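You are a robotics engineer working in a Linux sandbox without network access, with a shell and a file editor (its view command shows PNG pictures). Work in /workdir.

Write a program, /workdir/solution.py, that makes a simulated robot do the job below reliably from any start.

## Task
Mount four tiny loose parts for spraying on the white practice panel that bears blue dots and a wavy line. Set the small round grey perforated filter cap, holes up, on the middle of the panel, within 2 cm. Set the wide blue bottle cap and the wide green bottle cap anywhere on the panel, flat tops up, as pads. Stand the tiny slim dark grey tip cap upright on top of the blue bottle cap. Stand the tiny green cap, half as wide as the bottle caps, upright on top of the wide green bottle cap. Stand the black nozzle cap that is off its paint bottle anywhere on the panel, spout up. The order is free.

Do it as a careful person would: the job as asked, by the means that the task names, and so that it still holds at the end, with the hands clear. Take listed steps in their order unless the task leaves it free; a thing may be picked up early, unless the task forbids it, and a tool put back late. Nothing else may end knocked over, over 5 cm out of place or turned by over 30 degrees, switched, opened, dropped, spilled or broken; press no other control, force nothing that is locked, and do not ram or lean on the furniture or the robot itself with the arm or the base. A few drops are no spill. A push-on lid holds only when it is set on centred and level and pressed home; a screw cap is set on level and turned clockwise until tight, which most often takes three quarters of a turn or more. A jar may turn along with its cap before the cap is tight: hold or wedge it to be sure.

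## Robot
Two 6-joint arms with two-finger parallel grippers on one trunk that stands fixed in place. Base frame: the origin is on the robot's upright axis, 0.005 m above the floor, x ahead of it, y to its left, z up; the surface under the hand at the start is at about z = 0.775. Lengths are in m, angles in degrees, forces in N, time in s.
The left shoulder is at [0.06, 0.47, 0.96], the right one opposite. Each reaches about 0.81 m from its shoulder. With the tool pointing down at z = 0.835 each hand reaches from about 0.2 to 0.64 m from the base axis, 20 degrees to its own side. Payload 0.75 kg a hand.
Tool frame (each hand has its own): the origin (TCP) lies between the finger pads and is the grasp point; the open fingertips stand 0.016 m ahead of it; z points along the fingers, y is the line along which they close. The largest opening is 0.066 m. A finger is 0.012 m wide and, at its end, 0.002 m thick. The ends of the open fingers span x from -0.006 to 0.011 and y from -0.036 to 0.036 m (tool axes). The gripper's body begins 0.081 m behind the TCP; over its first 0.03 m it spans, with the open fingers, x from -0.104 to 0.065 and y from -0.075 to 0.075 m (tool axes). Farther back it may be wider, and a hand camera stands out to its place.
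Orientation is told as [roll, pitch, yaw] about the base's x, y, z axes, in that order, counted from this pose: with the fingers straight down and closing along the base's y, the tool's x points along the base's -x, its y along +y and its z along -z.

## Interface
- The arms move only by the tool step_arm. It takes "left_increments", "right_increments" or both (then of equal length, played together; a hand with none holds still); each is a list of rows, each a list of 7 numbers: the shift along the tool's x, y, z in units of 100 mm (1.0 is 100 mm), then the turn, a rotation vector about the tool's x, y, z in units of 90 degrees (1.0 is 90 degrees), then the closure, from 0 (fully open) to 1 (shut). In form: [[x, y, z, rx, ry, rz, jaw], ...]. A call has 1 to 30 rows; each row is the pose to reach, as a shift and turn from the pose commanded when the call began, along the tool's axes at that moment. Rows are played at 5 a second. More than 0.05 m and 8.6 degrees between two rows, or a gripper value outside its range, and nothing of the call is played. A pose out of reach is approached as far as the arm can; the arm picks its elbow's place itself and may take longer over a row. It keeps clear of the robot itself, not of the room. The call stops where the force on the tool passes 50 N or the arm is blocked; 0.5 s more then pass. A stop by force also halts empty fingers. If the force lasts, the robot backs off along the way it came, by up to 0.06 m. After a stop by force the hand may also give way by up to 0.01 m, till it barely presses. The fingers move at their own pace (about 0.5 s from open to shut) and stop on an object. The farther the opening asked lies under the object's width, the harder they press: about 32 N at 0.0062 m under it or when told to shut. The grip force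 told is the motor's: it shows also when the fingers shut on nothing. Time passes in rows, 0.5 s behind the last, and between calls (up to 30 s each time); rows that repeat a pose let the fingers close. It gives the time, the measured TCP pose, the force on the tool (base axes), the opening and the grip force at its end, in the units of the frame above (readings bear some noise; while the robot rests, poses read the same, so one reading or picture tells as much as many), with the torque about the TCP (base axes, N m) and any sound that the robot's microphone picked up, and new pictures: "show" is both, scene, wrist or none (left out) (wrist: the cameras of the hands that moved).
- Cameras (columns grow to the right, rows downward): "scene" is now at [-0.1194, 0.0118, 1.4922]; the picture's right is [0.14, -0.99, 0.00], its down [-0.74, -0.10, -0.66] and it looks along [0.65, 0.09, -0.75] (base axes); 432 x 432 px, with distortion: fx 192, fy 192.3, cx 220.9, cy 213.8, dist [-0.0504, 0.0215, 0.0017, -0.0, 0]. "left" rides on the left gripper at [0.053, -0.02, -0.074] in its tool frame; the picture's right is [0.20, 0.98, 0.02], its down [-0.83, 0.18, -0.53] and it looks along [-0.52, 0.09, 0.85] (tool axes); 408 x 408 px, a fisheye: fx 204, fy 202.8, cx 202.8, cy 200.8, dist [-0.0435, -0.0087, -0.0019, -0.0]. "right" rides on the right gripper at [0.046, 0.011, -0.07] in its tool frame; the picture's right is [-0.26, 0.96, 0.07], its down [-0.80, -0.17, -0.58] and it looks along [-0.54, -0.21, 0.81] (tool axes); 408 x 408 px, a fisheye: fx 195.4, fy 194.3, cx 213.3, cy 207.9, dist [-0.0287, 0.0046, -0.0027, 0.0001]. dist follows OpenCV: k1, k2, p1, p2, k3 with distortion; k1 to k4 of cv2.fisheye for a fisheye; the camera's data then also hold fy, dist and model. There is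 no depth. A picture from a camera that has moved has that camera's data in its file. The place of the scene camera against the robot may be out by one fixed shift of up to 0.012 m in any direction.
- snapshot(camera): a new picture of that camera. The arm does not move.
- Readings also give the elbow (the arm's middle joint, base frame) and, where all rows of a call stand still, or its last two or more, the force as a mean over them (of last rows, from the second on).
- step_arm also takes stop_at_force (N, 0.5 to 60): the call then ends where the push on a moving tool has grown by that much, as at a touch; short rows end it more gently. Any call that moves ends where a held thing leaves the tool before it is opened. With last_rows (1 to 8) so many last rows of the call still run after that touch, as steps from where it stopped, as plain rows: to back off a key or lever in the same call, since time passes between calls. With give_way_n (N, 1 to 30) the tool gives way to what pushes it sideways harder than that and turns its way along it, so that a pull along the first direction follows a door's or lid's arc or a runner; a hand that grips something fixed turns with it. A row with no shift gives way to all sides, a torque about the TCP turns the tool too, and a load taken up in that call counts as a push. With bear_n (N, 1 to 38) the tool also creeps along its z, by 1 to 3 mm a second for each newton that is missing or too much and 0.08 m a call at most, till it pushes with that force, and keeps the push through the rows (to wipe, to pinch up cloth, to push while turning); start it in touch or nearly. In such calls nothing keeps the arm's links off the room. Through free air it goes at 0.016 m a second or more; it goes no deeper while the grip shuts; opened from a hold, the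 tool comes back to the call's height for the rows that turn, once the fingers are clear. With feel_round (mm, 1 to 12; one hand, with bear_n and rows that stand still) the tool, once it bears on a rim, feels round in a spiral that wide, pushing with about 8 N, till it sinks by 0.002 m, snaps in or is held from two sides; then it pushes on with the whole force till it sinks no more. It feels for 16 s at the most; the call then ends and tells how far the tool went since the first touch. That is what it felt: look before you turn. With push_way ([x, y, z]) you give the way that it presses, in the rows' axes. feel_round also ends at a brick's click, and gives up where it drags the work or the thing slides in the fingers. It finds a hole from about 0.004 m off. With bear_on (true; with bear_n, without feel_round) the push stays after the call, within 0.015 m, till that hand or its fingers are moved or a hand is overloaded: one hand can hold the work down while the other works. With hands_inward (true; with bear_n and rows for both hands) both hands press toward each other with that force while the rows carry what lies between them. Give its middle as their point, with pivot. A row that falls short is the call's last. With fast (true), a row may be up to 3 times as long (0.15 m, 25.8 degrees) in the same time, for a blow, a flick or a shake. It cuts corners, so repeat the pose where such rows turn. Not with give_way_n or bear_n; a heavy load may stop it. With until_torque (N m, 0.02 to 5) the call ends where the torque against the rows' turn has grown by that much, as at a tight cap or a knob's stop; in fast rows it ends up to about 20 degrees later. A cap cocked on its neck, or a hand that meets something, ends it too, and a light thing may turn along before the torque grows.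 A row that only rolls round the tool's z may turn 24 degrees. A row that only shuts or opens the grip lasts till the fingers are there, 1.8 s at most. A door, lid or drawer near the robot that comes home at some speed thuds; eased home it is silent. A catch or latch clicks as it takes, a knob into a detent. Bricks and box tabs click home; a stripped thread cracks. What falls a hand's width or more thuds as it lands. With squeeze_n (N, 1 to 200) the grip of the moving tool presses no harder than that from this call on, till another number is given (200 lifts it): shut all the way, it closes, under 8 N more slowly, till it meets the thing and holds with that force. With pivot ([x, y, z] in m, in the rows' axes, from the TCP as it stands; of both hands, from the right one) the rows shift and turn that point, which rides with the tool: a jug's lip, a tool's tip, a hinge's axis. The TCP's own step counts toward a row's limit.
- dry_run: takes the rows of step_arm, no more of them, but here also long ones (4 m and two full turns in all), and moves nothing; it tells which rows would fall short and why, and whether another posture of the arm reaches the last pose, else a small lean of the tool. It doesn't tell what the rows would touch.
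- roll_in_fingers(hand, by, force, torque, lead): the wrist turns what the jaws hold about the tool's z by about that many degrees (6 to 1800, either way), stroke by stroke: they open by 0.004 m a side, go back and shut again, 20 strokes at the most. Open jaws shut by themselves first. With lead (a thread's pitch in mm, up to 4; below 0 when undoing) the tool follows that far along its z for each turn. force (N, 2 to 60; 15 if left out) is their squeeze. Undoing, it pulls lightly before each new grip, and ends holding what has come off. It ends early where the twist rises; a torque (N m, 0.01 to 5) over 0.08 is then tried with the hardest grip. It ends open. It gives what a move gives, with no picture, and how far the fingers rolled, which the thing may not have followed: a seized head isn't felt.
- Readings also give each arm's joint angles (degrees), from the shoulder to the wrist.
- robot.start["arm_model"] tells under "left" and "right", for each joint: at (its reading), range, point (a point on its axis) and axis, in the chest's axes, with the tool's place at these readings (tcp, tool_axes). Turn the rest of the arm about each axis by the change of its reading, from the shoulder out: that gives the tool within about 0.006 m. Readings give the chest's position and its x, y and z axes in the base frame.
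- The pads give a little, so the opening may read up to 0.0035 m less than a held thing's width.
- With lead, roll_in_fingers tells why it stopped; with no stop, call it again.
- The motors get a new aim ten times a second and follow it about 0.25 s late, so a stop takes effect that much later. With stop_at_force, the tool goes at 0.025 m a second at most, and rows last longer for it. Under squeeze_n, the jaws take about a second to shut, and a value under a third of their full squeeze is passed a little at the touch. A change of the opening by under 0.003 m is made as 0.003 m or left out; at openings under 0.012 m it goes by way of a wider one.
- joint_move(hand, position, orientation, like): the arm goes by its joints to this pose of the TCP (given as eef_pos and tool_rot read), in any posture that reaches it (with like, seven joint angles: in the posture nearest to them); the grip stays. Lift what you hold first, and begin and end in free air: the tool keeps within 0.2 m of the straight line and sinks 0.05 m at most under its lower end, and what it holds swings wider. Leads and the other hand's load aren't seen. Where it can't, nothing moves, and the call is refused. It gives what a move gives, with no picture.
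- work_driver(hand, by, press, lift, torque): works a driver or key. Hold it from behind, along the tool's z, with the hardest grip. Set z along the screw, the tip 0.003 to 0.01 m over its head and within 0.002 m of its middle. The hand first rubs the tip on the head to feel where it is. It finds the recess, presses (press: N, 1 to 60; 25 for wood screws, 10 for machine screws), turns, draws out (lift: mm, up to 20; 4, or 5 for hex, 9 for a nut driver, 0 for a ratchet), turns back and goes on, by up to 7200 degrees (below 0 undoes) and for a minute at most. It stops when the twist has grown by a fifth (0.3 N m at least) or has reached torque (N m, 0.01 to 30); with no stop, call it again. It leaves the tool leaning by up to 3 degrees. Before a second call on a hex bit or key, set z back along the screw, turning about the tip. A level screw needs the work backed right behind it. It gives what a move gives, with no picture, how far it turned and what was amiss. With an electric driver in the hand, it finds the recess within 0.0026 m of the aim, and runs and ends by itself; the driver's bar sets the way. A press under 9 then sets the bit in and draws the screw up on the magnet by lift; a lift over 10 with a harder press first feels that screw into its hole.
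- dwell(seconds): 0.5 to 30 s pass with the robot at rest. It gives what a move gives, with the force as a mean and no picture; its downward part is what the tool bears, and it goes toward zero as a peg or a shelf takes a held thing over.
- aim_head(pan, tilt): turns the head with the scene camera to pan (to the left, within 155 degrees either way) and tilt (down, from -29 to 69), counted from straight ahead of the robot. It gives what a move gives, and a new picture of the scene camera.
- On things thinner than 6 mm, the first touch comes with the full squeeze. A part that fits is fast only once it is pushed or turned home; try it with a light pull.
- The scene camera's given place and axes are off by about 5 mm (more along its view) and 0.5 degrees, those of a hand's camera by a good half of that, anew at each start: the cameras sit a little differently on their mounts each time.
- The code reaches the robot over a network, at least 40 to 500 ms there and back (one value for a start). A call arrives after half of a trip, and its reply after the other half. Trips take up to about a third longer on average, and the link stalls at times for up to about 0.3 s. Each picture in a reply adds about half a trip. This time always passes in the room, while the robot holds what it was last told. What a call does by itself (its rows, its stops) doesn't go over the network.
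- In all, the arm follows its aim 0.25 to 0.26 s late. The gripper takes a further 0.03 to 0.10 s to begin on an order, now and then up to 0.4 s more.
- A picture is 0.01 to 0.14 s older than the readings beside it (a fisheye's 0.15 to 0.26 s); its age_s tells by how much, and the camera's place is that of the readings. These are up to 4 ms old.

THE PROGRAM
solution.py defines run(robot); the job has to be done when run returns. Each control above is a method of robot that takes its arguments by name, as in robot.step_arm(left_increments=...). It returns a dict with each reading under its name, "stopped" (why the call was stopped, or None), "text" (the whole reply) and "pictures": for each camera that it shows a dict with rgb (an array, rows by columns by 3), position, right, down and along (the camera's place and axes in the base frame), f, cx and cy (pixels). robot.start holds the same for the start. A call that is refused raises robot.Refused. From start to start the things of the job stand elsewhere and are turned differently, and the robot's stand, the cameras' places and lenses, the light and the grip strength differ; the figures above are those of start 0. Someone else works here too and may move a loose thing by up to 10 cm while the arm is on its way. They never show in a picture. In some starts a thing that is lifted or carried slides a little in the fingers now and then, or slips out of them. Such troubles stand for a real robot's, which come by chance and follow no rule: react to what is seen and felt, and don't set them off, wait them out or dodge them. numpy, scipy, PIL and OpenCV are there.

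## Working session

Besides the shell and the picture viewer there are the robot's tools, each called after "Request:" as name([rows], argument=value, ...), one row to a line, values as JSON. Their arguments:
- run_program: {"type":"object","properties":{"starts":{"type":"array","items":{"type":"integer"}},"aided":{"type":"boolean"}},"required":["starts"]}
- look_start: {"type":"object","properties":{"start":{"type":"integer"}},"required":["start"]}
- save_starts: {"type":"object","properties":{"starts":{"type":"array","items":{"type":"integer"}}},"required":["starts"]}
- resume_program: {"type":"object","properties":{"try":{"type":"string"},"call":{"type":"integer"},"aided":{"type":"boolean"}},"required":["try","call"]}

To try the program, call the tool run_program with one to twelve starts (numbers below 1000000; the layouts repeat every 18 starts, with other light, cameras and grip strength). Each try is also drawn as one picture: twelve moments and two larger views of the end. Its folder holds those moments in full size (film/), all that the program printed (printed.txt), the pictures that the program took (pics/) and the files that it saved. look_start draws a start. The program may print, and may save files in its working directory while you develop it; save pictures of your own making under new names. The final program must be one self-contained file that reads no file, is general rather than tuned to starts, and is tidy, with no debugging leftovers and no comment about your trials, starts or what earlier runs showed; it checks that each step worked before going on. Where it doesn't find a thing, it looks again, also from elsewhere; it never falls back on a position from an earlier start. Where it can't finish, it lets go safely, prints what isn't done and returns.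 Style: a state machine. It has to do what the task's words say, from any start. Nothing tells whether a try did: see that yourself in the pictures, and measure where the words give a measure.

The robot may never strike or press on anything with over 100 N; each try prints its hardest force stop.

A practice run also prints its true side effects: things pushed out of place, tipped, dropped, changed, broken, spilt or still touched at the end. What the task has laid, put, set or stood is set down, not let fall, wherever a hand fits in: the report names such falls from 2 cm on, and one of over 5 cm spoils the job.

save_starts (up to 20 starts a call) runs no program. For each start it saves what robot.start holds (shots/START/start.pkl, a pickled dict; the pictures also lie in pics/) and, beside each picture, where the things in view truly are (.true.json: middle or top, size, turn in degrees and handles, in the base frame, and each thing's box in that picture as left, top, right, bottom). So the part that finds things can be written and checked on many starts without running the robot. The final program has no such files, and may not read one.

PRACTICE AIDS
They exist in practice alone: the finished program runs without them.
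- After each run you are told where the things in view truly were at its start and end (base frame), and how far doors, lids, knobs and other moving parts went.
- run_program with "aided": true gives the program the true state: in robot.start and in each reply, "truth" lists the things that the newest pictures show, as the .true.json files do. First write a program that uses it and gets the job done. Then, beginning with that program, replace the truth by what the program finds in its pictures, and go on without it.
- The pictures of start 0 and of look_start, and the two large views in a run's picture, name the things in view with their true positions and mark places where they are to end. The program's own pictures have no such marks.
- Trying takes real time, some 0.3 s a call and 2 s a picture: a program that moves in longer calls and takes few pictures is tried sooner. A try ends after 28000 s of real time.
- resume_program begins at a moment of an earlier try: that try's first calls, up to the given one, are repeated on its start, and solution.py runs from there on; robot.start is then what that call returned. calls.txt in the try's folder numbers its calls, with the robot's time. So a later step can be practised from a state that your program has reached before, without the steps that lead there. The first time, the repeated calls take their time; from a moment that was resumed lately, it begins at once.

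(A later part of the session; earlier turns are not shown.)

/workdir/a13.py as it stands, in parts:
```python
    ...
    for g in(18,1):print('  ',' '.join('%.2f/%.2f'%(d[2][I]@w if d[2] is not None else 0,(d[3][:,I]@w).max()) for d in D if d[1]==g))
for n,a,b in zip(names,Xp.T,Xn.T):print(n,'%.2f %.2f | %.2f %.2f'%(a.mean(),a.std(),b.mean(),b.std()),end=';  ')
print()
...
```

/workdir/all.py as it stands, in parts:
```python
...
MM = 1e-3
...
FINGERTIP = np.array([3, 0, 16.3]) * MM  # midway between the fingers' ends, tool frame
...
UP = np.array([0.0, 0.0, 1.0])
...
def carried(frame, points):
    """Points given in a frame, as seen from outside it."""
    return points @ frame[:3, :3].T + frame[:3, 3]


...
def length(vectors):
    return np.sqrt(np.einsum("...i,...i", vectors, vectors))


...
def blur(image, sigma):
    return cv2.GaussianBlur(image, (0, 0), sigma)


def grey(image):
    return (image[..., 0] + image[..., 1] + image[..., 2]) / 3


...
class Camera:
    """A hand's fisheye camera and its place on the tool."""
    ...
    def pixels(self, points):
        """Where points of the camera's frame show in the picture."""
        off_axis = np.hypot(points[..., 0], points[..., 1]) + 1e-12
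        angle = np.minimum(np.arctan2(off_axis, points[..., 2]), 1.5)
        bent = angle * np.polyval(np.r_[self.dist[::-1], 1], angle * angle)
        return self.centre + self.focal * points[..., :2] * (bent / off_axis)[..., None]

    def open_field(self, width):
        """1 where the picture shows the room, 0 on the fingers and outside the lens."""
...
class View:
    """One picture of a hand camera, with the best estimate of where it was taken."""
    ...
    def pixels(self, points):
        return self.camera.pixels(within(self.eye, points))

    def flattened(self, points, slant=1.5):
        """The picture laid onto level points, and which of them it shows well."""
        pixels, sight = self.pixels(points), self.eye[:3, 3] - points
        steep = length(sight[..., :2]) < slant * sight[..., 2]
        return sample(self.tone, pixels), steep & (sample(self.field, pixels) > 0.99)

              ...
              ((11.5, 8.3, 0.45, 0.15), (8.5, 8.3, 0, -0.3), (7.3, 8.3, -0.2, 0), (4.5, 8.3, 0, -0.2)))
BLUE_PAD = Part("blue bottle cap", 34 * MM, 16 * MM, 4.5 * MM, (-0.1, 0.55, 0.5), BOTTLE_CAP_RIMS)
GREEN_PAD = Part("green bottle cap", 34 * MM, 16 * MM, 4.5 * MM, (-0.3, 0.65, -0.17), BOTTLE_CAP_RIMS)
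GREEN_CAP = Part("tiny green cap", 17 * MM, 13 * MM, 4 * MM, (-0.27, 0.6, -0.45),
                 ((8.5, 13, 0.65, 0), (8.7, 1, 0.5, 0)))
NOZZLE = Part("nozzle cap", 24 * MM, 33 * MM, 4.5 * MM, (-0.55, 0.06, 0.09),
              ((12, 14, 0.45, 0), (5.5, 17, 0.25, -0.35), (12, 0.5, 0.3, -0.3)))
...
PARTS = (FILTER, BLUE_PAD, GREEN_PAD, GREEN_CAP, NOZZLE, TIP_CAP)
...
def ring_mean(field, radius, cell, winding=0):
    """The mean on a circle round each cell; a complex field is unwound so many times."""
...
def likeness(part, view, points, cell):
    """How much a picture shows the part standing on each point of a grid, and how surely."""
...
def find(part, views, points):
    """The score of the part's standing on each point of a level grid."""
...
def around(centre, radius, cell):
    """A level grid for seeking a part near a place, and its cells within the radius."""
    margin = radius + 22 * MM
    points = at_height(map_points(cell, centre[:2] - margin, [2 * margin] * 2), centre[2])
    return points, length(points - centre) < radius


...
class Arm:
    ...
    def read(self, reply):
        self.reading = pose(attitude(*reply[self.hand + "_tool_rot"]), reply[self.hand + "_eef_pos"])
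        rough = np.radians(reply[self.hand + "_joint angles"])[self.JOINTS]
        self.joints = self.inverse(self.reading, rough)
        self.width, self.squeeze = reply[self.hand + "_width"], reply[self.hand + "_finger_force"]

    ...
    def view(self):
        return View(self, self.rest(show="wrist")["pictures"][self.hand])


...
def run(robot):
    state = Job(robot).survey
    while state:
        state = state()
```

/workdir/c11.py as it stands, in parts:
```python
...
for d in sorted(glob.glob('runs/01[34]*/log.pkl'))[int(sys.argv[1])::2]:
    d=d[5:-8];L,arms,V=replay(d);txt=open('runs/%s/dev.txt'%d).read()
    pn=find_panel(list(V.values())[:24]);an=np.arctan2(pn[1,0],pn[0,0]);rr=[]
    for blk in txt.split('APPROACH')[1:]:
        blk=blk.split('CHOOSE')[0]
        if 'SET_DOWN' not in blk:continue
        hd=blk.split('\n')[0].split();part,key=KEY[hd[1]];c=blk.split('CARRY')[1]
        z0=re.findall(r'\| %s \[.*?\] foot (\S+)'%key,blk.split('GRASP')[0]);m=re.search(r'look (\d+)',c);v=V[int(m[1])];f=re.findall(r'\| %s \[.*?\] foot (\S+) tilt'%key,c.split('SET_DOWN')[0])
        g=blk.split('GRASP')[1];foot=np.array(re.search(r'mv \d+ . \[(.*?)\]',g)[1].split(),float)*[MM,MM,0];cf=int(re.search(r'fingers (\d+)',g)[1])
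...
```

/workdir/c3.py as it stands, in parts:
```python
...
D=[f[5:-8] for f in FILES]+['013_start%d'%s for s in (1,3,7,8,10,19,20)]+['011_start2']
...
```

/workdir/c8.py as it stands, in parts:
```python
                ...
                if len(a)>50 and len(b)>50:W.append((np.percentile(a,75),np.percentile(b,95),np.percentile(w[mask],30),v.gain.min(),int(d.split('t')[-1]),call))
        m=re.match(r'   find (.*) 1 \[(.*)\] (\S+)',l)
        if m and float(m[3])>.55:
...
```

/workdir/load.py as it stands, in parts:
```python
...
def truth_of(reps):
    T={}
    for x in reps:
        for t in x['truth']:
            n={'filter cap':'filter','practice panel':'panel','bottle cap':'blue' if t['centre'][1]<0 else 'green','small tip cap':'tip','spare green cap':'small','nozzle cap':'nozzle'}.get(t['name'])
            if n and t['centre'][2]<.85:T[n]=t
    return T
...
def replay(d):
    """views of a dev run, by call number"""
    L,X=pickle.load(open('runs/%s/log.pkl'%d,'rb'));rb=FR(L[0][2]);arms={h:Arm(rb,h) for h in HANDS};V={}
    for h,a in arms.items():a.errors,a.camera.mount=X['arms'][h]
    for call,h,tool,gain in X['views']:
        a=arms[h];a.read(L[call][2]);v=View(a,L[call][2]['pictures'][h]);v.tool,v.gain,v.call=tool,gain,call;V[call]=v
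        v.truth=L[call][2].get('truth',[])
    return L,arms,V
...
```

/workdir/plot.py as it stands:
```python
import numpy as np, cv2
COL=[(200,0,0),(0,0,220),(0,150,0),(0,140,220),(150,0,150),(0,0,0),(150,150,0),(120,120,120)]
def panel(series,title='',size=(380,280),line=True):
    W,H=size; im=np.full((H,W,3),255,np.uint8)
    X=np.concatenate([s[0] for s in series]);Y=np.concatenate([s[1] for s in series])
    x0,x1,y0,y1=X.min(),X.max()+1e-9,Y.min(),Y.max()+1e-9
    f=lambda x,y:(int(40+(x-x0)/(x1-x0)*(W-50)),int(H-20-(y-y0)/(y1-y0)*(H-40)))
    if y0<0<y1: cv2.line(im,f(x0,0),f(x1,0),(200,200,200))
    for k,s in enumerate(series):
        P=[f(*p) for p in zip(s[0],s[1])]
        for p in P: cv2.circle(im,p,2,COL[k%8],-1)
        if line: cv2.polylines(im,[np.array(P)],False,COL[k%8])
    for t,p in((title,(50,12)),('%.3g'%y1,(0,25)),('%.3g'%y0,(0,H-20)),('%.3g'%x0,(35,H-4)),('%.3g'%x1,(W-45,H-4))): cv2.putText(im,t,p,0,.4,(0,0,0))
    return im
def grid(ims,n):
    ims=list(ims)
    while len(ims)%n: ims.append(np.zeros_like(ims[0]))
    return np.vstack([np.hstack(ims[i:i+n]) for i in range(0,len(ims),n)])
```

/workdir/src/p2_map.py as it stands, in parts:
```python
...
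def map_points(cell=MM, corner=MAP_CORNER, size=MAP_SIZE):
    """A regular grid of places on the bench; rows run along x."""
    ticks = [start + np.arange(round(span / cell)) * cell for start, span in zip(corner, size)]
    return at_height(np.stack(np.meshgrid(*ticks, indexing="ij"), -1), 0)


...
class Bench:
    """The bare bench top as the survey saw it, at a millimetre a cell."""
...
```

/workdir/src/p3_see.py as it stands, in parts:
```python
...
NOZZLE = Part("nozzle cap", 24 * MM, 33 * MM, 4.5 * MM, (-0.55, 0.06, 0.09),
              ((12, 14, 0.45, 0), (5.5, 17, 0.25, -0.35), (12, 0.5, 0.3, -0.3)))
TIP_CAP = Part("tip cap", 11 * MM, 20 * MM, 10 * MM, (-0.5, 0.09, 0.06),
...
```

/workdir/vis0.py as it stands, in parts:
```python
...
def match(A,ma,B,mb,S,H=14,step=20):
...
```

View /workdir/v/a.png

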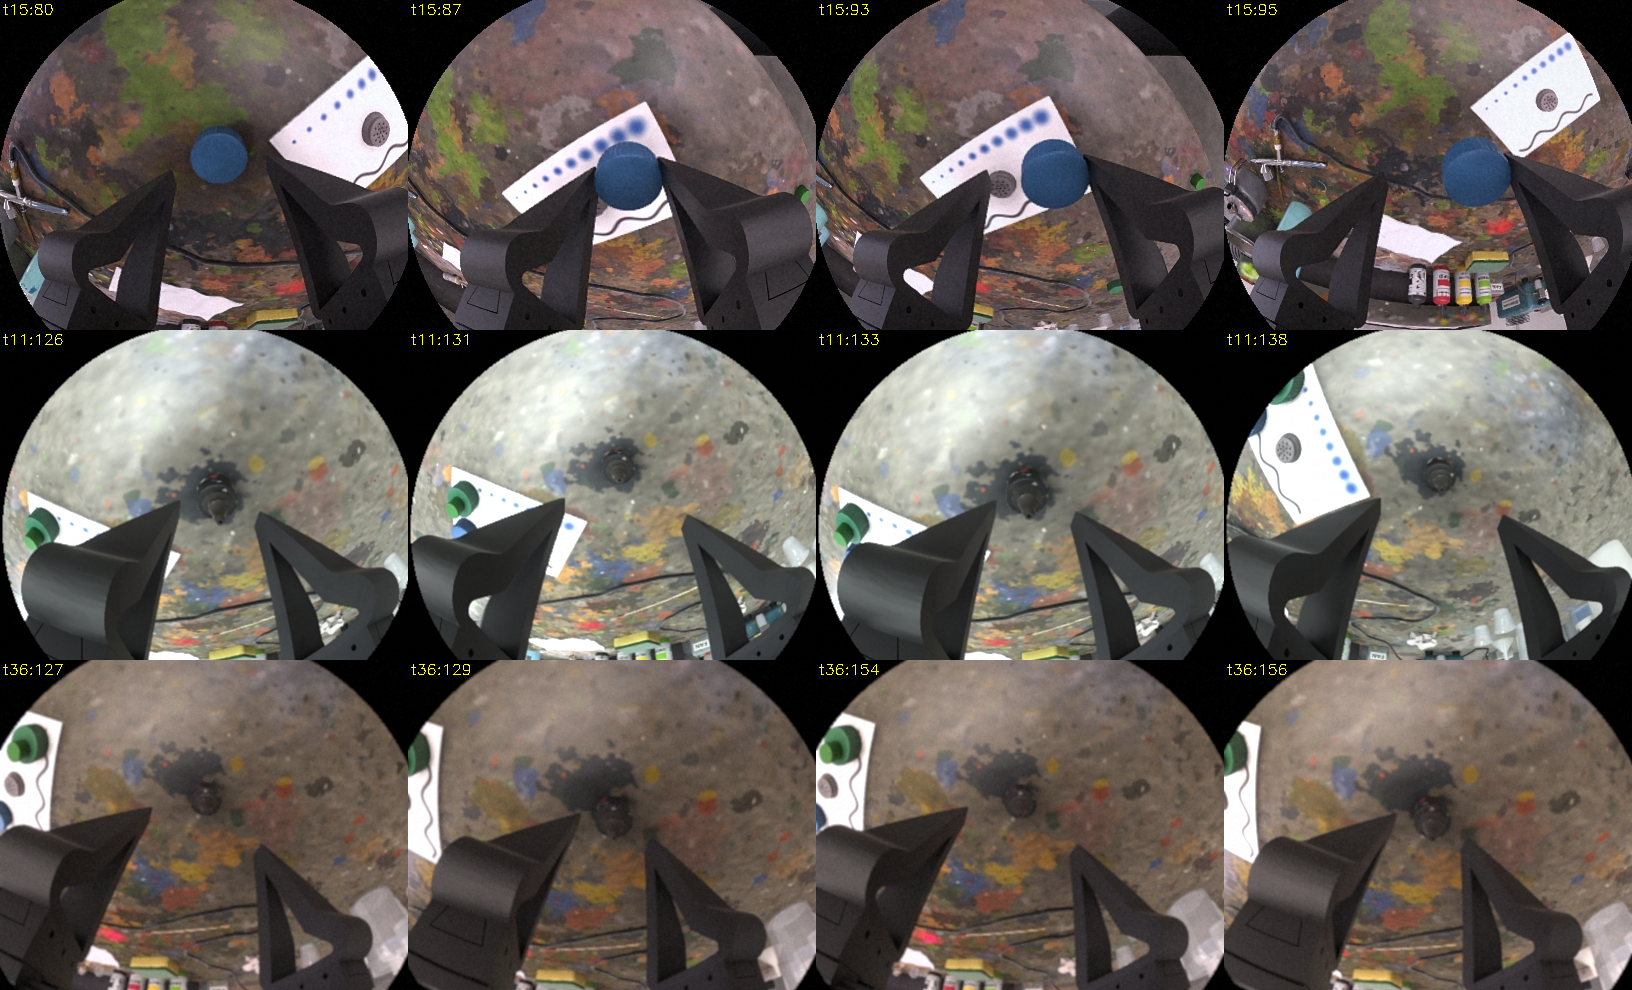

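```bash
cd /workdir && cat > d1.py <<'E'
# collect close views of each part with reference positions
from load import *
import re
KEY={p.name:p for p in PARTS};TN={'filter cap':'filter cap','blue bottle cap':'bottle cap','green bottle cap':'bottle cap','tiny green cap':'spare green cap','nozzle cap':'nozzle cap','tip cap':'small tip cap'}
OUT=[]
for d in sorted(glob.glob('runs/01[345]*/log.pkl')):
    d=d[5:-8];L,arms,V=replay(d);call=None;rec=[];st=None
    for l in open('runs/%s/dev.txt'%d):
        if l[0]!=' ' and l.strip():st=l.split()[0]
        m=re.match(r'   look (\d+)',l)
        if m:call=int(m[1])
        m=re.match(r'   find (.*) 1 \[(.*)\] (\S+)',l)
        if m and st in('APPROACH','SET_DOWN'):
            c=np.array(m[2].split(),float)/1000;v=V[call]
            T=[t for t in v.truth if t['name']==TN[m[1]] and length(t['centre'][:2]-carried(v.tool,FINGERTIP)[:2])<.03]
            rec.append((m[1],call,c,float(m[3]),T[0] if T else None,st))
    good=[r for r in rec if r[3]>.7 and r[4]]
    A=np.array([r[4]['centre'][:2] for r in good])@[1,1j];Bm=np.array([r[2][:2] for r in good])@[1,1j]
    k=np.linalg.lstsq(np.c_[A,A*0+1],Bm,rcond=None)[0];print(d,len(good),'%.1f'%(abs(A*k[0]+k[1]-Bm).max()*1000),end='; ')
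    for n,call,c,s,t,st in rec:
        v=V[call];z=t and (np.array(t['centre'][:2])@[1,1j])*k[0]+k[1]
        OUT.append(dict(run=d,call=call,name=n,state=st,score=s,true=t and np.r_[z.real,z.imag,c[2]],rgb=v.rgb,gain=v.gain,tool=v.tool,camera=v.camera.__dict__,width=v.width,size=t and t.get('size')))
pickle.dump(OUT,open('v/close.pkl','wb'))
E
python3 d1.py
cat >> load.py <<'E'
def close_views(name=None):
    R=[]
    for o in pickle.load(open('v/close.pkl','rb')):
        if name and o['name']!=name:continue
        v=View.__new__(View);v.__dict__.update(o);c=Camera.__new__(Camera);c.__dict__=o['camera'];v.camera=c
        v.tone=np.log(v.rgb.astype(np.float32)+10);v.field=c.open_field(v.width);R.append(v)
    return R
E
cat > d2.py <<'E'
from load import *
V=[v for v in close_views('nozzle cap') if v.true is not None];ims=[]
print(len(V),V[0].size)
V.sort(key=lambda v:v.score)
for v in V[:12]+V[30::8][:12]:
    c=v.pixels(v.true+[0,0,.015]).round().astype(int);im=np.pad(v.rgb,((40,40),(40,40),(0,0)))[c[1]:c[1]+80,c[0]:c[0]+80]
    im=cv2.resize((255*(im/255.)**.55).astype(np.uint8),None,fx=3.3,fy=3.3,interpolation=cv2.INTER_CUBIC)
    cv2.putText(im,'%s:%d %.2f'%(v.run[-3:],v.call,v.score),(2,14),0,.5,(255,255,0))
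    for z in (0,14,33):
        p=((v.pixels(v.true+[0,0,z*MM])-c+40.5)*3.3).astype(int);cv2.circle(im,tuple(map(int,p)),1,(0,255,0),-1)
    ims.append(im)
cv2.imwrite('v/a.png',grid(ims,6)[...,::-1])
E
python3 d2.py
```

```text
013_start1 18 0.8; 013_start10 17 1.0; 013_start19 18 1.2; 013_start20 17 6.1; 013_start3 17 1.0; 013_start7 17 1.1; 013_start8 18 1.4; 014_start11 15 0.8; 014_start12 16 1.3; 014_start13 16 1.3; 014_start14 15 0.9; 014_start15 18 0.9; 014_start16 17 1.1; 014_start17 16 0.9; 014_start2 14 6.8; 014_start4 15 1.0; 014_start5 23 3.6; 014_start6 19 1.8; 014_start9 20 0.7; 015_start11 18 1.0; 015_start13 17 1.6; 015_start14 17 1.1; 015_start15 24 6.6; 015_start17 15 0.8; 015_start24 18 1.8; 015_start26 17 1.3; 015_start34 17 0.7; 015_start36 17 1.1; 015_start39 17 1.2; 015_start43 18 1.3; 015_start9 17 1.0; 101 [0.024, 0.024, 0.033]
```

View /workdir/v/a.png

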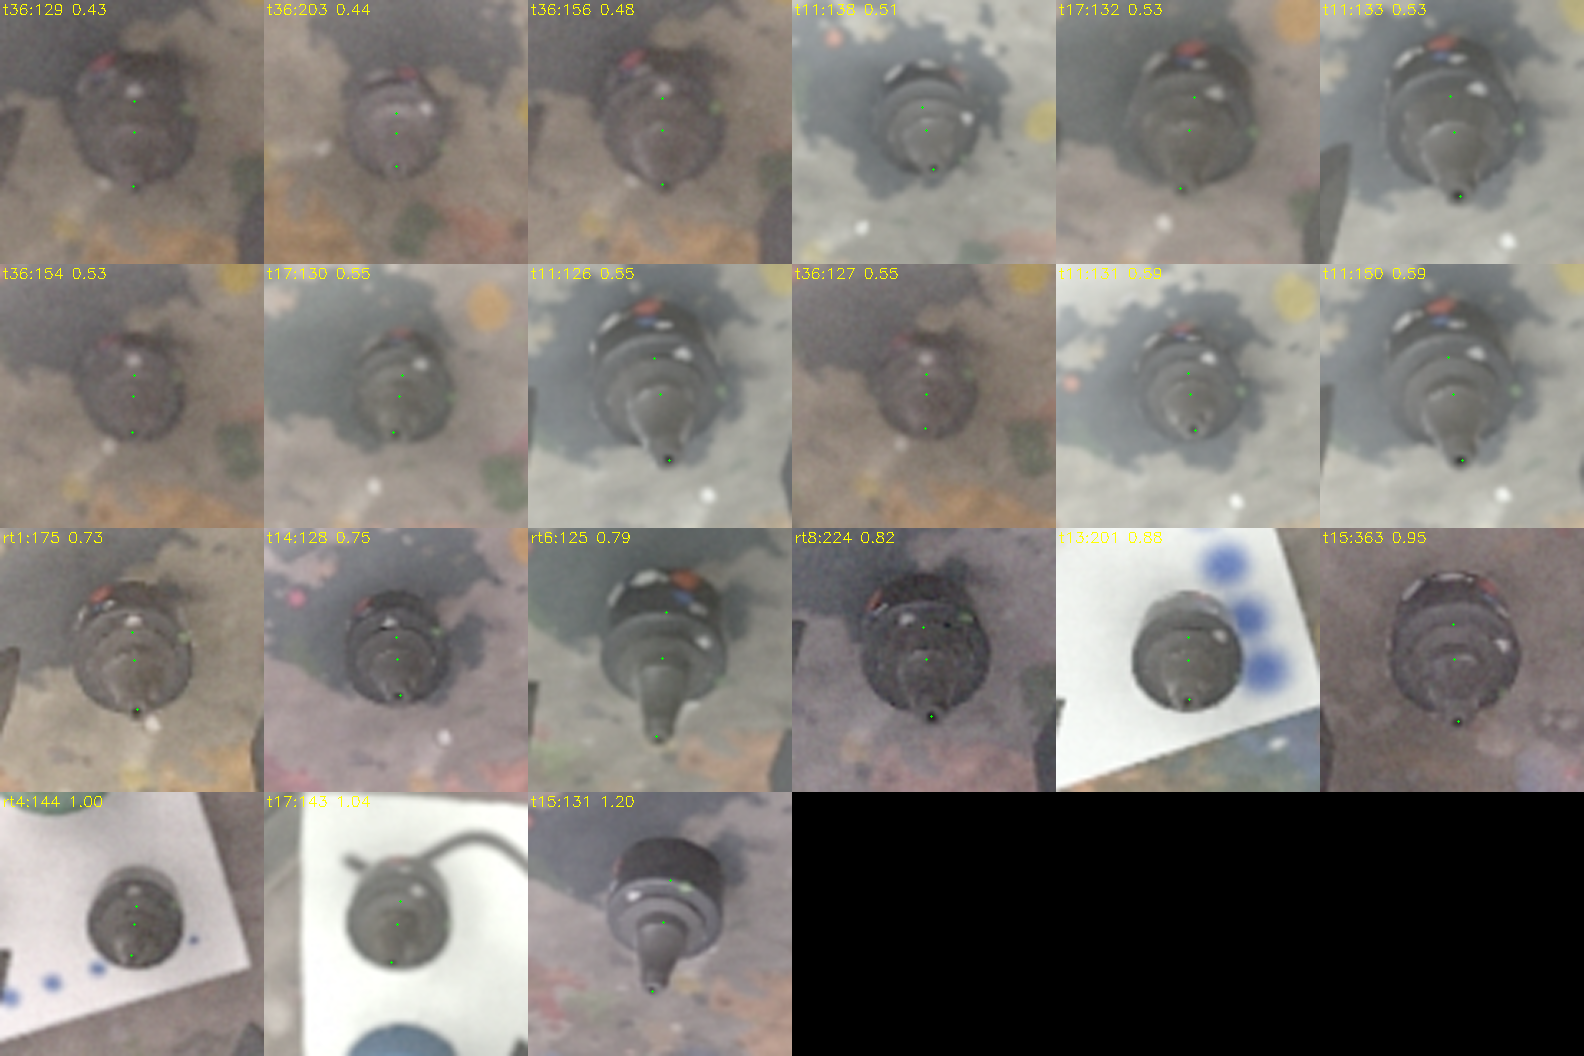

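```bash
cd /workdir && cat > d3.py <<'E'
from load import *
from scipy.optimize import minimize
from dataclasses import replace
V=[v for v in close_views('nozzle cap') if v.true is not None]
V.sort(key=lambda v:v.score);V=V[:45]+V[45::4]
C=[(1,33),(1.8,33),(2.6,33),(4,24),(5,18),(5.5,17),(6,16),(5,16),(9,17),(9.5,16),(9,15),(10,17),(10,15),(9.5,14),(8.5,16),(11.5,14),(12,14),(12,13),(11.5,13),(12.5,13),(12,11),(12,6),(12,.5),(12.5,1),(11.5,1)]
def feats(r,h,view,points,cell):
    tone, mask = view.flattened(points + h * MM * UP, 1.4)
    ax, ay = np.gradient(blur(tone, 0.5 * MM / cell), cell / MM, axis=(0, 1));s = (ax + 1j * ay) * mask[..., None]
    lines = grey(s ** 2) / (blur(grey(abs(s) ** 2), MM / cell) + 0.04 ** 2);sh = grey(s) / np.hypot(abs(grey(s)), 0.05)
    return ring_mean(lines, r * MM, cell, 2),-ring_mean(sh, r * MM, cell, 1)
X=[];D=[];COL=[]
for v in V:
    P,near=around(v.true,20*MM,MM/2);near[1::2]=False;near[:,1::2]=False
    X.append(np.array([f[near] for r,h in C for f in feats(r,h,v,P,MM/2)]).T);D.append(length(P-v.true)[near])
    COL.append(likeness(replace(NOZZLE,rims=((12,14,0,0),)),v,P,MM/2)[0][near])
n=min(map(len,X));X=np.array([x[:n] for x in X]);D=np.array([x[:n] for x in D]);COL=np.array([x[:n] for x in COL])
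names=[(r,h,k) for r,h in C for k in 'el'];pos=D<.0016;neg=D>.004
from scipy.special import logsumexp
def loss(w,ix):
    S=X[...,ix]@w*12+COL*12
    p=logsumexp(np.where(pos,S,-99),1);q=logsumexp(np.where(neg,S,-99),1)
    return np.logaddexp(0,q-p).mean()+np.logaddexp(0,logsumexp(q)-np.log(len(q))-p).mean()+.15*w@w
def rep(w,ix):
    S=X[...,ix]@w+COL;p=np.where(pos,S,-9).max(1);q=np.where(neg,S,-9).max(1)
    return 'pos',np.percentile(p,[0,10,50]),'neg',np.percentile(q,[50,90,100]),'margin',np.percentile(p-q,[0,10])
ix=[names.index(k) for k in((12,14,'e'),(5.5,17,'e'),(5.5,17,'l'),(12,.5,'e'),(12,.5,'l'))];print('old',*rep(np.array([.45,.25,-.35,.3,-.3]),ix))
ix=[];w=np.zeros(0)
for it in range(9):
    best=min(((minimize(loss,np.r_[w,0],args=(ix+[k],),options=dict(maxiter=8)),k) for k in range(len(names)) if k not in ix),key=lambda a:a[0].fun)
    ix.append(best[1]);w=best[0].x;print(names[best[1]],'%.3f'%best[0].fun,w,*rep(w,ix),flush=True)
E
time python3 d3.py; cat c3.py
```

```text
old pos [0.37 0.56 0.74] neg [0.54 0.65 0.83] margin [-0.18 -0.01]
(12, 14, 'e') 0.414 [1.28] pos [0.61 0.89 1.16] neg [0.57 0.74 0.97] margin [0.01 0.27]
(1, 33, 'l') 0.254 [ 0.98 -0.42] pos [0.76 0.98 1.22] neg [0.57 0.71 0.95] margin [0.14 0.39]
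(8.5, 16, 'l') 0.176 [ 0.72 -0.39  0.41] pos [0.77 0.91 1.11] neg [0.47 0.57 0.81] margin [0.11 0.43]
(12, 13, 'e') 0.139 [ 0.48 -0.34  0.36  0.41] pos [0.77 0.93 1.17] neg [0.47 0.6  0.88] margin [0.05 0.4 ]
(5.5, 17, 'e') 0.120 [ 0.44 -0.32  0.35  0.39  0.23] pos [0.83 0.91 1.15] neg [0.48 0.55 0.84] margin [0.25 0.42]
(11.5, 14, 'e') 0.106 [ 0.36 -0.29  0.33  0.32  0.22  0.27] pos [0.84 0.94 1.22] neg [0.49 0.59 0.88] margin [0.27 0.43]
(1, 33, 'e') 0.093 [ 0.33 -0.18  0.3   0.28  0.21  0.26  0.23] pos [0.74 0.94 1.21] neg [0.47 0.55 0.81] margin [0.25 0.43]
(12.5, 13, 'e') 0.086 [ 0.29 -0.17  0.28  0.24  0.2   0.23  0.22  0.21] pos [0.78 0.97 1.24] neg [0.48 0.57 0.85] margin [0.3  0.45]
(5, 16, 'l') 0.080 [ 0.28 -0.18  0.27  0.23  0.16  0.22  0.21  0.2  -0.14] pos [0.82 0.97 1.24] neg [0.47 0.56 0.87] margin [0.33 0.48]
# survey sets -> v/sv_<name>.pkl : (views, bench.top, truth xy by part name)
from load import *
import os
k=int(sys.argv[1])
KEY=dict(zip(('filter','blue','green','small','nozzle','tip'),PARTS))
D=[f[5:-8] for f in FILES]+['013_start%d'%s for s in (1,3,7,8,10,19,20)]+['011_start2']
for d in D[k::2]:
    if d[:3]<'008':
        log,arms,V,T=survey('runs/%s/log.pkl'%d)
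    else:
        L,arms,V=replay(d);V=[v for c,v in V.items()][:24];T=truth_of([L[v.call][2] for v in V])
    B=Bench(V);P=map_points();out={}
    t0=time.time()
    for n in ('tip','filter','small'):
        per=[]
        for v in V:
            near=abs(P-v.eye[:3,3])<1.3*v.eye[2,3];w=np.ix_(near[:,0,0],near[0,:,1])
            s,su=likeness(KEY[n],v,P[w],MM);tone,m=v.flattened(P[w],1.9)
            gl=grey(masked_blur(tone-v.gain-B.tone[w],m,8))
            per.append((w,np.float16(s),np.float16(su),np.float16(.2/length(P[w]-v.eye[:3,3])),np.float16(gl)))
        out[n]=per
    pickle.dump((out,B.top,{n:np.array(t['centre'][:2]) for n,t in T.items()}),open('v/sc_%s.pkl'%d,'wb'));print(d,time.time()-t0)
real	1m9.598s
user	1m20.726s
sys	0m0.254s
```

```bash
cd /workdir && cat > d4.py <<'E'
from load import *
from dataclasses import replace
k=int(sys.argv[1]);cv2.setNumThreads(1)
VAR=[NOZZLE.rims,((12,13.5,.7,0),(8.5,16,0,.25),(5.5,17,.2,-.1),(1,33,.15,-.2)),
 ((12,13.5,.6,0),(8.5,16,0,.2),(5.5,17,.2,-.2),(1,33,.1,-.2),(12,.5,.1,-.15))]
for d in sorted(glob.glob('runs/01[345]*/log.pkl'))[k::2]:
    d=d[5:-8];L,arms,V=replay(d);V=[v for c,v in V.items() if c<60][:24 if d[:3]=='013' else 28];T=truth_of([L[v.call][2] for v in V]);del L
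    B=Bench(V);P=map_points();D=length(P[...,:2]-T['nozzle']['centre'][:2]);o=''
    for r in VAR:
        S=find(replace(NOZZLE,rims=r),V,P)*(.75+.25*B.top);o+=' | %.2f %.2f'%(S[D<.02].max(),S[D>.03].max())
    print(d,o,flush=True)
if k:
  V=[v for v in close_views('nozzle cap') if v.true is not None]
  for r in VAR:
    R=[]
    for v in V:
        P,near=around(v.true,45*MM,MM/2);S=find(replace(NOZZLE,rims=r),[v],P);D=length(P-v.true)
        R.append((S[D<.003].max(),S[(D>.005)&(D<.012)].max(),S[near&(D>.025)].max()))
    R=np.array(R);print(np.percentile(R,[0,10,50,90,100],axis=0).T,np.sort(R[:,0]-R[:,1])[:5])
E
python3 d4.py 0 > o0 & python3 d4.py 1 > o1; wait; cat o0 o1
```

```text
013_start1  | 0.98 0.35 | 0.94 0.24 | 0.99 0.27
013_start19  | 0.98 0.34 | 0.82 0.30 | 0.90 0.28
013_start3  | 0.83 0.34 | 0.64 0.21 | 0.73 0.24
013_start8  | 0.92 0.38 | 0.90 0.23 | 0.94 0.25
014_start12  | 0.78 0.34 | 0.62 0.24 | 0.69 0.25
014_start14  | 0.98 0.37 | 0.91 0.38 | 0.97 0.33
014_start16  | 0.80 0.38 | 0.54 0.31 | 0.65 0.24
014_start2  | 0.94 0.32 | 0.79 0.27 | 0.87 0.28
014_start5  | 0.98 0.32 | 0.82 0.26 | 0.89 0.23
014_start9  | 0.95 0.37 | 0.88 0.27 | 0.94 0.28
015_start13  | 0.96 0.35 | 0.95 0.31 | 0.98 0.34
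015_start15  | 0.95 0.34 | 0.85 0.30 | 0.92 0.29
015_start24  | 0.80 0.33 | 0.87 0.23 | 0.88 0.22
015_start34  | 0.75 0.43 | 0.61 0.27 | 0.69 0.29
015_start39  | 0.93 0.35 | 0.72 0.26 | 0.82 0.24
015_start9  | 1.01 0.38 | 0.96 0.27 | 1.02 0.29
013_start10  | 0.83 0.34 | 0.76 0.23 | 0.81 0.25
013_start20  | 1.01 0.33 | 0.76 0.30 | 0.87 0.32
013_start7  | 0.80 0.34 | 0.86 0.30 | 0.87 0.28
014_start11  | 0.81 0.37 | 0.67 0.32 | 0.73 0.30
014_start13  | 0.95 0.35 | 0.89 0.29 | 0.93 0.31
014_start15  | 0.98 0.32 | 0.90 0.32 | 0.97 0.29
014_start17  | 0.73 0.32 | 0.67 0.28 | 0.71 0.27
014_start4  | 0.88 0.34 | 0.71 0.28 | 0.79 0.26
014_start6  | 0.75 0.29 | 0.80 0.22 | 0.82 0.21
015_start11  | 0.78 0.39 | 0.65 0.29 | 0.71 0.29
015_start14  | 0.96 0.36 | 0.92 0.36 | 0.97 0.33
015_start17  | 0.74 0.32 | 0.67 0.29 | 0.71 0.25
015_start26  | 0.80 0.32 | 0.79 0.23 | 0.82 0.22
015_start36  | 0.64 0.29 | 0.58 0.28 | 0.61 0.22
015_start43  | 0.78 0.32 | 0.79 0.27 | 0.81 0.24
[[0.34 0.55 0.81 1.09 1.36]
 [0.38 0.43 0.51 0.62 0.75]
 [0.2  0.27 0.36 0.43 0.49]] [-0.17 -0.1  -0.09 -0.03 -0.01]
[[0.66 0.86 1.15 1.35 1.53]
 [0.25 0.31 0.37 0.46 0.79]
 [0.22 0.28 0.35 0.46 0.57]] [0.08 0.3  0.31 0.39 0.41]
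[[0.68 0.84 1.09 1.3  1.53]
 [0.33 0.35 0.41 0.49 0.61]
 [0.2  0.28 0.33 0.4  0.48]] [0.28 0.29 0.31 0.39 0.39]
```

```bash
cd /workdir && python3 - <<'E'
s=open('src/p3_see.py').read()
s=s.replace("""              ((12, 14, 0.45, 0), (5.5, 17, 0.25, -0.35), (12, 0.5, 0.3, -0.3)))""","""              ((12, 13.5, 0.6, 0), (8.5, 16, 0, 0.2), (5.5, 17, 0.2, -0.2),
               (1, 33, 0.1, -0.2), (12, 0.5, 0.1, -0.15)))""")
open('src/p3_see.py','w').write(s)
E
cat > d5.py <<'E'
from load import *
for p in PARTS:
    V=[v for v in close_views(p.name) if v.true is not None];R=[]
    for v in V:
        P,near=around(v.true,40*MM,MM/2);S=find(p,[v],P);D=length(P-v.true)
        R.append((S[D<.003].max(),S[(D>.005)&(D<.012)].max(),S[near&(D>p.diameter/2+.012)].max()))
    R=np.array(R);print(p.name,len(V),'\n',np.percentile(R,[0,3,10,50,90,100],axis=0).T,np.sort(R[:,0]-R[:,1])[:5],[(V[i].run,V[i].call,V[i].state[:3]) for i in np.argsort(R[:,0])[:4]])
E
python3 d5.py
```

```text
filter cap 94 
 [[ 0.62  0.64  0.77  0.98  1.11  1.22]
 [ 0.13  0.16  0.18  0.25  0.34  0.42]
 [-0.05 -0.01  0.05  0.2   0.28  0.34]] [0.38 0.39 0.42 0.42 0.42] [('014_start4', 73, 'SET'), ('015_start9', 75, 'SET'), ('014_start9', 75, 'SET'), ('014_start16', 73, 'SET')]
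blue bottle cap 107 
 [[-0.4   0.57  0.8   0.99  1.13  1.18]
 [ 0.2   0.34  0.36  0.41  0.49  0.85]
 [-0.75 -0.73 -0.68 -0.53  0.12  0.26]] [-0.6  -0.43 -0.2  -0.12 -0.03] [('015_start15', 93, 'SET'), ('015_start15', 295, 'APP'), ('015_start15', 271, 'APP'), ('015_start15', 288, 'APP')]
green bottle cap 111 
 [[ 0.73  0.8   0.84  0.92  0.99  1.05]
 [ 0.31  0.33  0.35  0.39  0.45  0.52]
 [-0.71 -0.69 -0.68 -0.48  0.04  0.18]] [0.28 0.36 0.4  0.4  0.41] [('015_start36', 107, 'SET'), ('015_start17', 109, 'SET'), ('014_start12', 102, 'SET'), ('014_start16', 90, 'APP')]
tiny green cap 91 
 [[ 0.51  0.66  0.76  0.98  1.13  1.22]
 [ 0.15  0.21  0.28  0.4   0.51  0.71]
 [-0.72 -0.69 -0.66  0.17  0.35  0.53]] [0.05 0.08 0.2  0.21 0.21] [('014_start14', 151, 'SET'), ('014_start13', 165, 'SET'), ('013_start7', 186, 'SET'), ('015_start13', 127, 'SET')]
nozzle cap 101 
 [[0.68 0.73 0.84 1.09 1.3  1.53]
 [0.33 0.34 0.35 0.41 0.49 0.61]
 [0.19 0.23 0.27 0.33 0.4  0.48]] [0.28 0.29 0.31 0.39 0.39] [('014_start12', 118, 'APP'), ('015_start36', 203, 'APP'), ('015_start36', 129, 'APP'), ('015_start11', 131, 'APP')]
tip cap 90 
 [[ 0.24  0.87  0.98  1.18  1.34  1.5 ]
 [-0.13 -0.01  0.05  0.33  0.52  0.82]
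 [ 0.29  0.33  0.37  0.44  0.54  0.58]] [-0.58  0.33  0.42  0.45  0.47] [('015_start15', 393, 'SET'), ('015_start9', 147, 'APP'), ('015_start39', 150, 'APP'), ('015_start24', 158, 'SET')]
```

```bash
cd /workdir && python3 - <<'E'
import glob,re,numpy as np
np.set_printoptions(precision=2,suppress=True,linewidth=200)
F={};T={}
for f in sorted(glob.glob('runs/01[45]*/dev.txt')):
    st=None
    for l in open(f):
        if l[0]!=' ' and l.strip():st=l.split()[0]
        m=re.match(r'   (?:find|rev) (.*) (\d+) \[(.*)\] (\S+)',l)
        if m:
            z=float(m[3].split()[2])
            if st=='SURVEY' and z>10:F.setdefault(m[1],[]).append(float(m[4]))
            if st=='INSPECT':T.setdefault(m[1],[]).append(float(m[4]))
for k,v in F.items():print('false on pad',k,np.sort(v)[-8:])
for k,v in T.items():print('inspect',k,np.sort(v)[:8])
E
ls runs/016_start15 runs/017_start15; cat runs/017_start15/printed.txt | head -30; tail -40 solution.py
```

```text
false on pad tiny green cap [0.17 0.2  0.21 0.21 0.22 0.22 0.23 0.26]
false on pad tip cap [0.21 0.21 0.21 0.21 0.22 0.22 0.23 0.23]
inspect filter cap [0.67 0.69 0.7  0.71 0.72 0.73 0.74 0.74]
inspect blue bottle cap [0.41 0.44 0.55 0.58 0.65 0.66 0.66 0.67]
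inspect green bottle cap [0.63 0.63 0.65 0.66 0.68 0.73 0.73 0.74]
inspect tiny green cap [0.44 0.44 0.53 0.56 0.56 0.61 0.61 0.61]
inspect nozzle cap [0.78 0.82 0.83 0.86 0.86 0.89 0.96 0.96]
inspect tip cap [0.   0.5  0.67 0.67 0.68 0.68 0.72 0.74]
runs/016_start15:
calls.txt
film
film.png
pics
printed.txt
solution.py

runs/017_start15:
calls.txt
film
film.png
pics
printed.txt
solution.py
press 0.8035 [-11.  12.  -6.] 0.789 0
  up 0.8175 [-11.  12. -20.] 0.789 0
import numpy as np
def run(robot):
    S={}
    def go(rows,tag=None,**k):
        r=robot.step_arm(right_increments=rows,show='wrist' if tag else 'none',**k);S['z']=r['right_eef_pos'][2]
        if tag:
            t=[t for t in r['truth'] if t['name']=='bottle cap' and t['centre'][1]<0][0]
            print(tag,S['z'],np.round((np.array(t['centre'])-r['right_eef_pos'])*1000),t['foot_top_z'][0],t.get('tilt'))
            return t['foot_top_z'][0]>.792
    def mv(x,y,z,rz=0,j=.212,n=3,tag=None,**k):return go([[x*i/n/100,y*i/n/100,z*i/n/100,0,0,rz*i/n/90,j] for i in range(1,n+1)],tag,**k)
    def to(z):
        for _ in range(8):
            if abs(S['z']-z)>.0006:mv(0,0,(S['z']-z)*1000+1.5*np.sign(S['z']-z))
    def test(tag):
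        mv(0,0,0,tag=tag);to(.816);s=mv(0,0,0,tag='  up')
        if s:to(.807)
        return s
    mv(0,0,0)
    to(.8045)
    if not test('press'):return
    mv(0,0,0,rz=25,n=4);mv(0,0,0,rz=-25,n=4)
    if not test('twist'):return
    for k in range(2):go([[0,0,0,0,0,.25*(i//2%2),.212] for i in range(13)],fast=True)
    if not test('shake'):return
    robot.dwell(seconds=30);test('wait')
```

```bash
cd /workdir; grep -l "left the tool" runs/*/*.txt | head; grep -h "STOPPED\|SOUND" runs/*/dev.txt | cut -c1-200 | head -20; grep -c RECOVER runs/*/dev.txt | grep -v ":0"; grep -n "NOZZLE = " -A3 src/p3_see.py
```

```text
runs/009_start1/dev.txt
   STOPPED 80 stopped in row 9 (right hand): the held thing left the tool; the commanded pose is now the measured one
   SOUND heard: thud
23:NOZZLE = Part("nozzle cap", 24 * MM, 33 * MM, 4.5 * MM, (-0.55, 0.06, 0.09),
24-              ((12, 13.5, 0.6, 0), (8.5, 16, 0, 0.2), (5.5, 17, 0.2, -0.2),
25-               (1, 33, 0.1, -0.2), (12, 0.5, 0.1, -0.15)))
26-TIP_CAP = Part("tip cap", 11 * MM, 20 * MM, 10 * MM, (-0.5, 0.09, 0.06),
```

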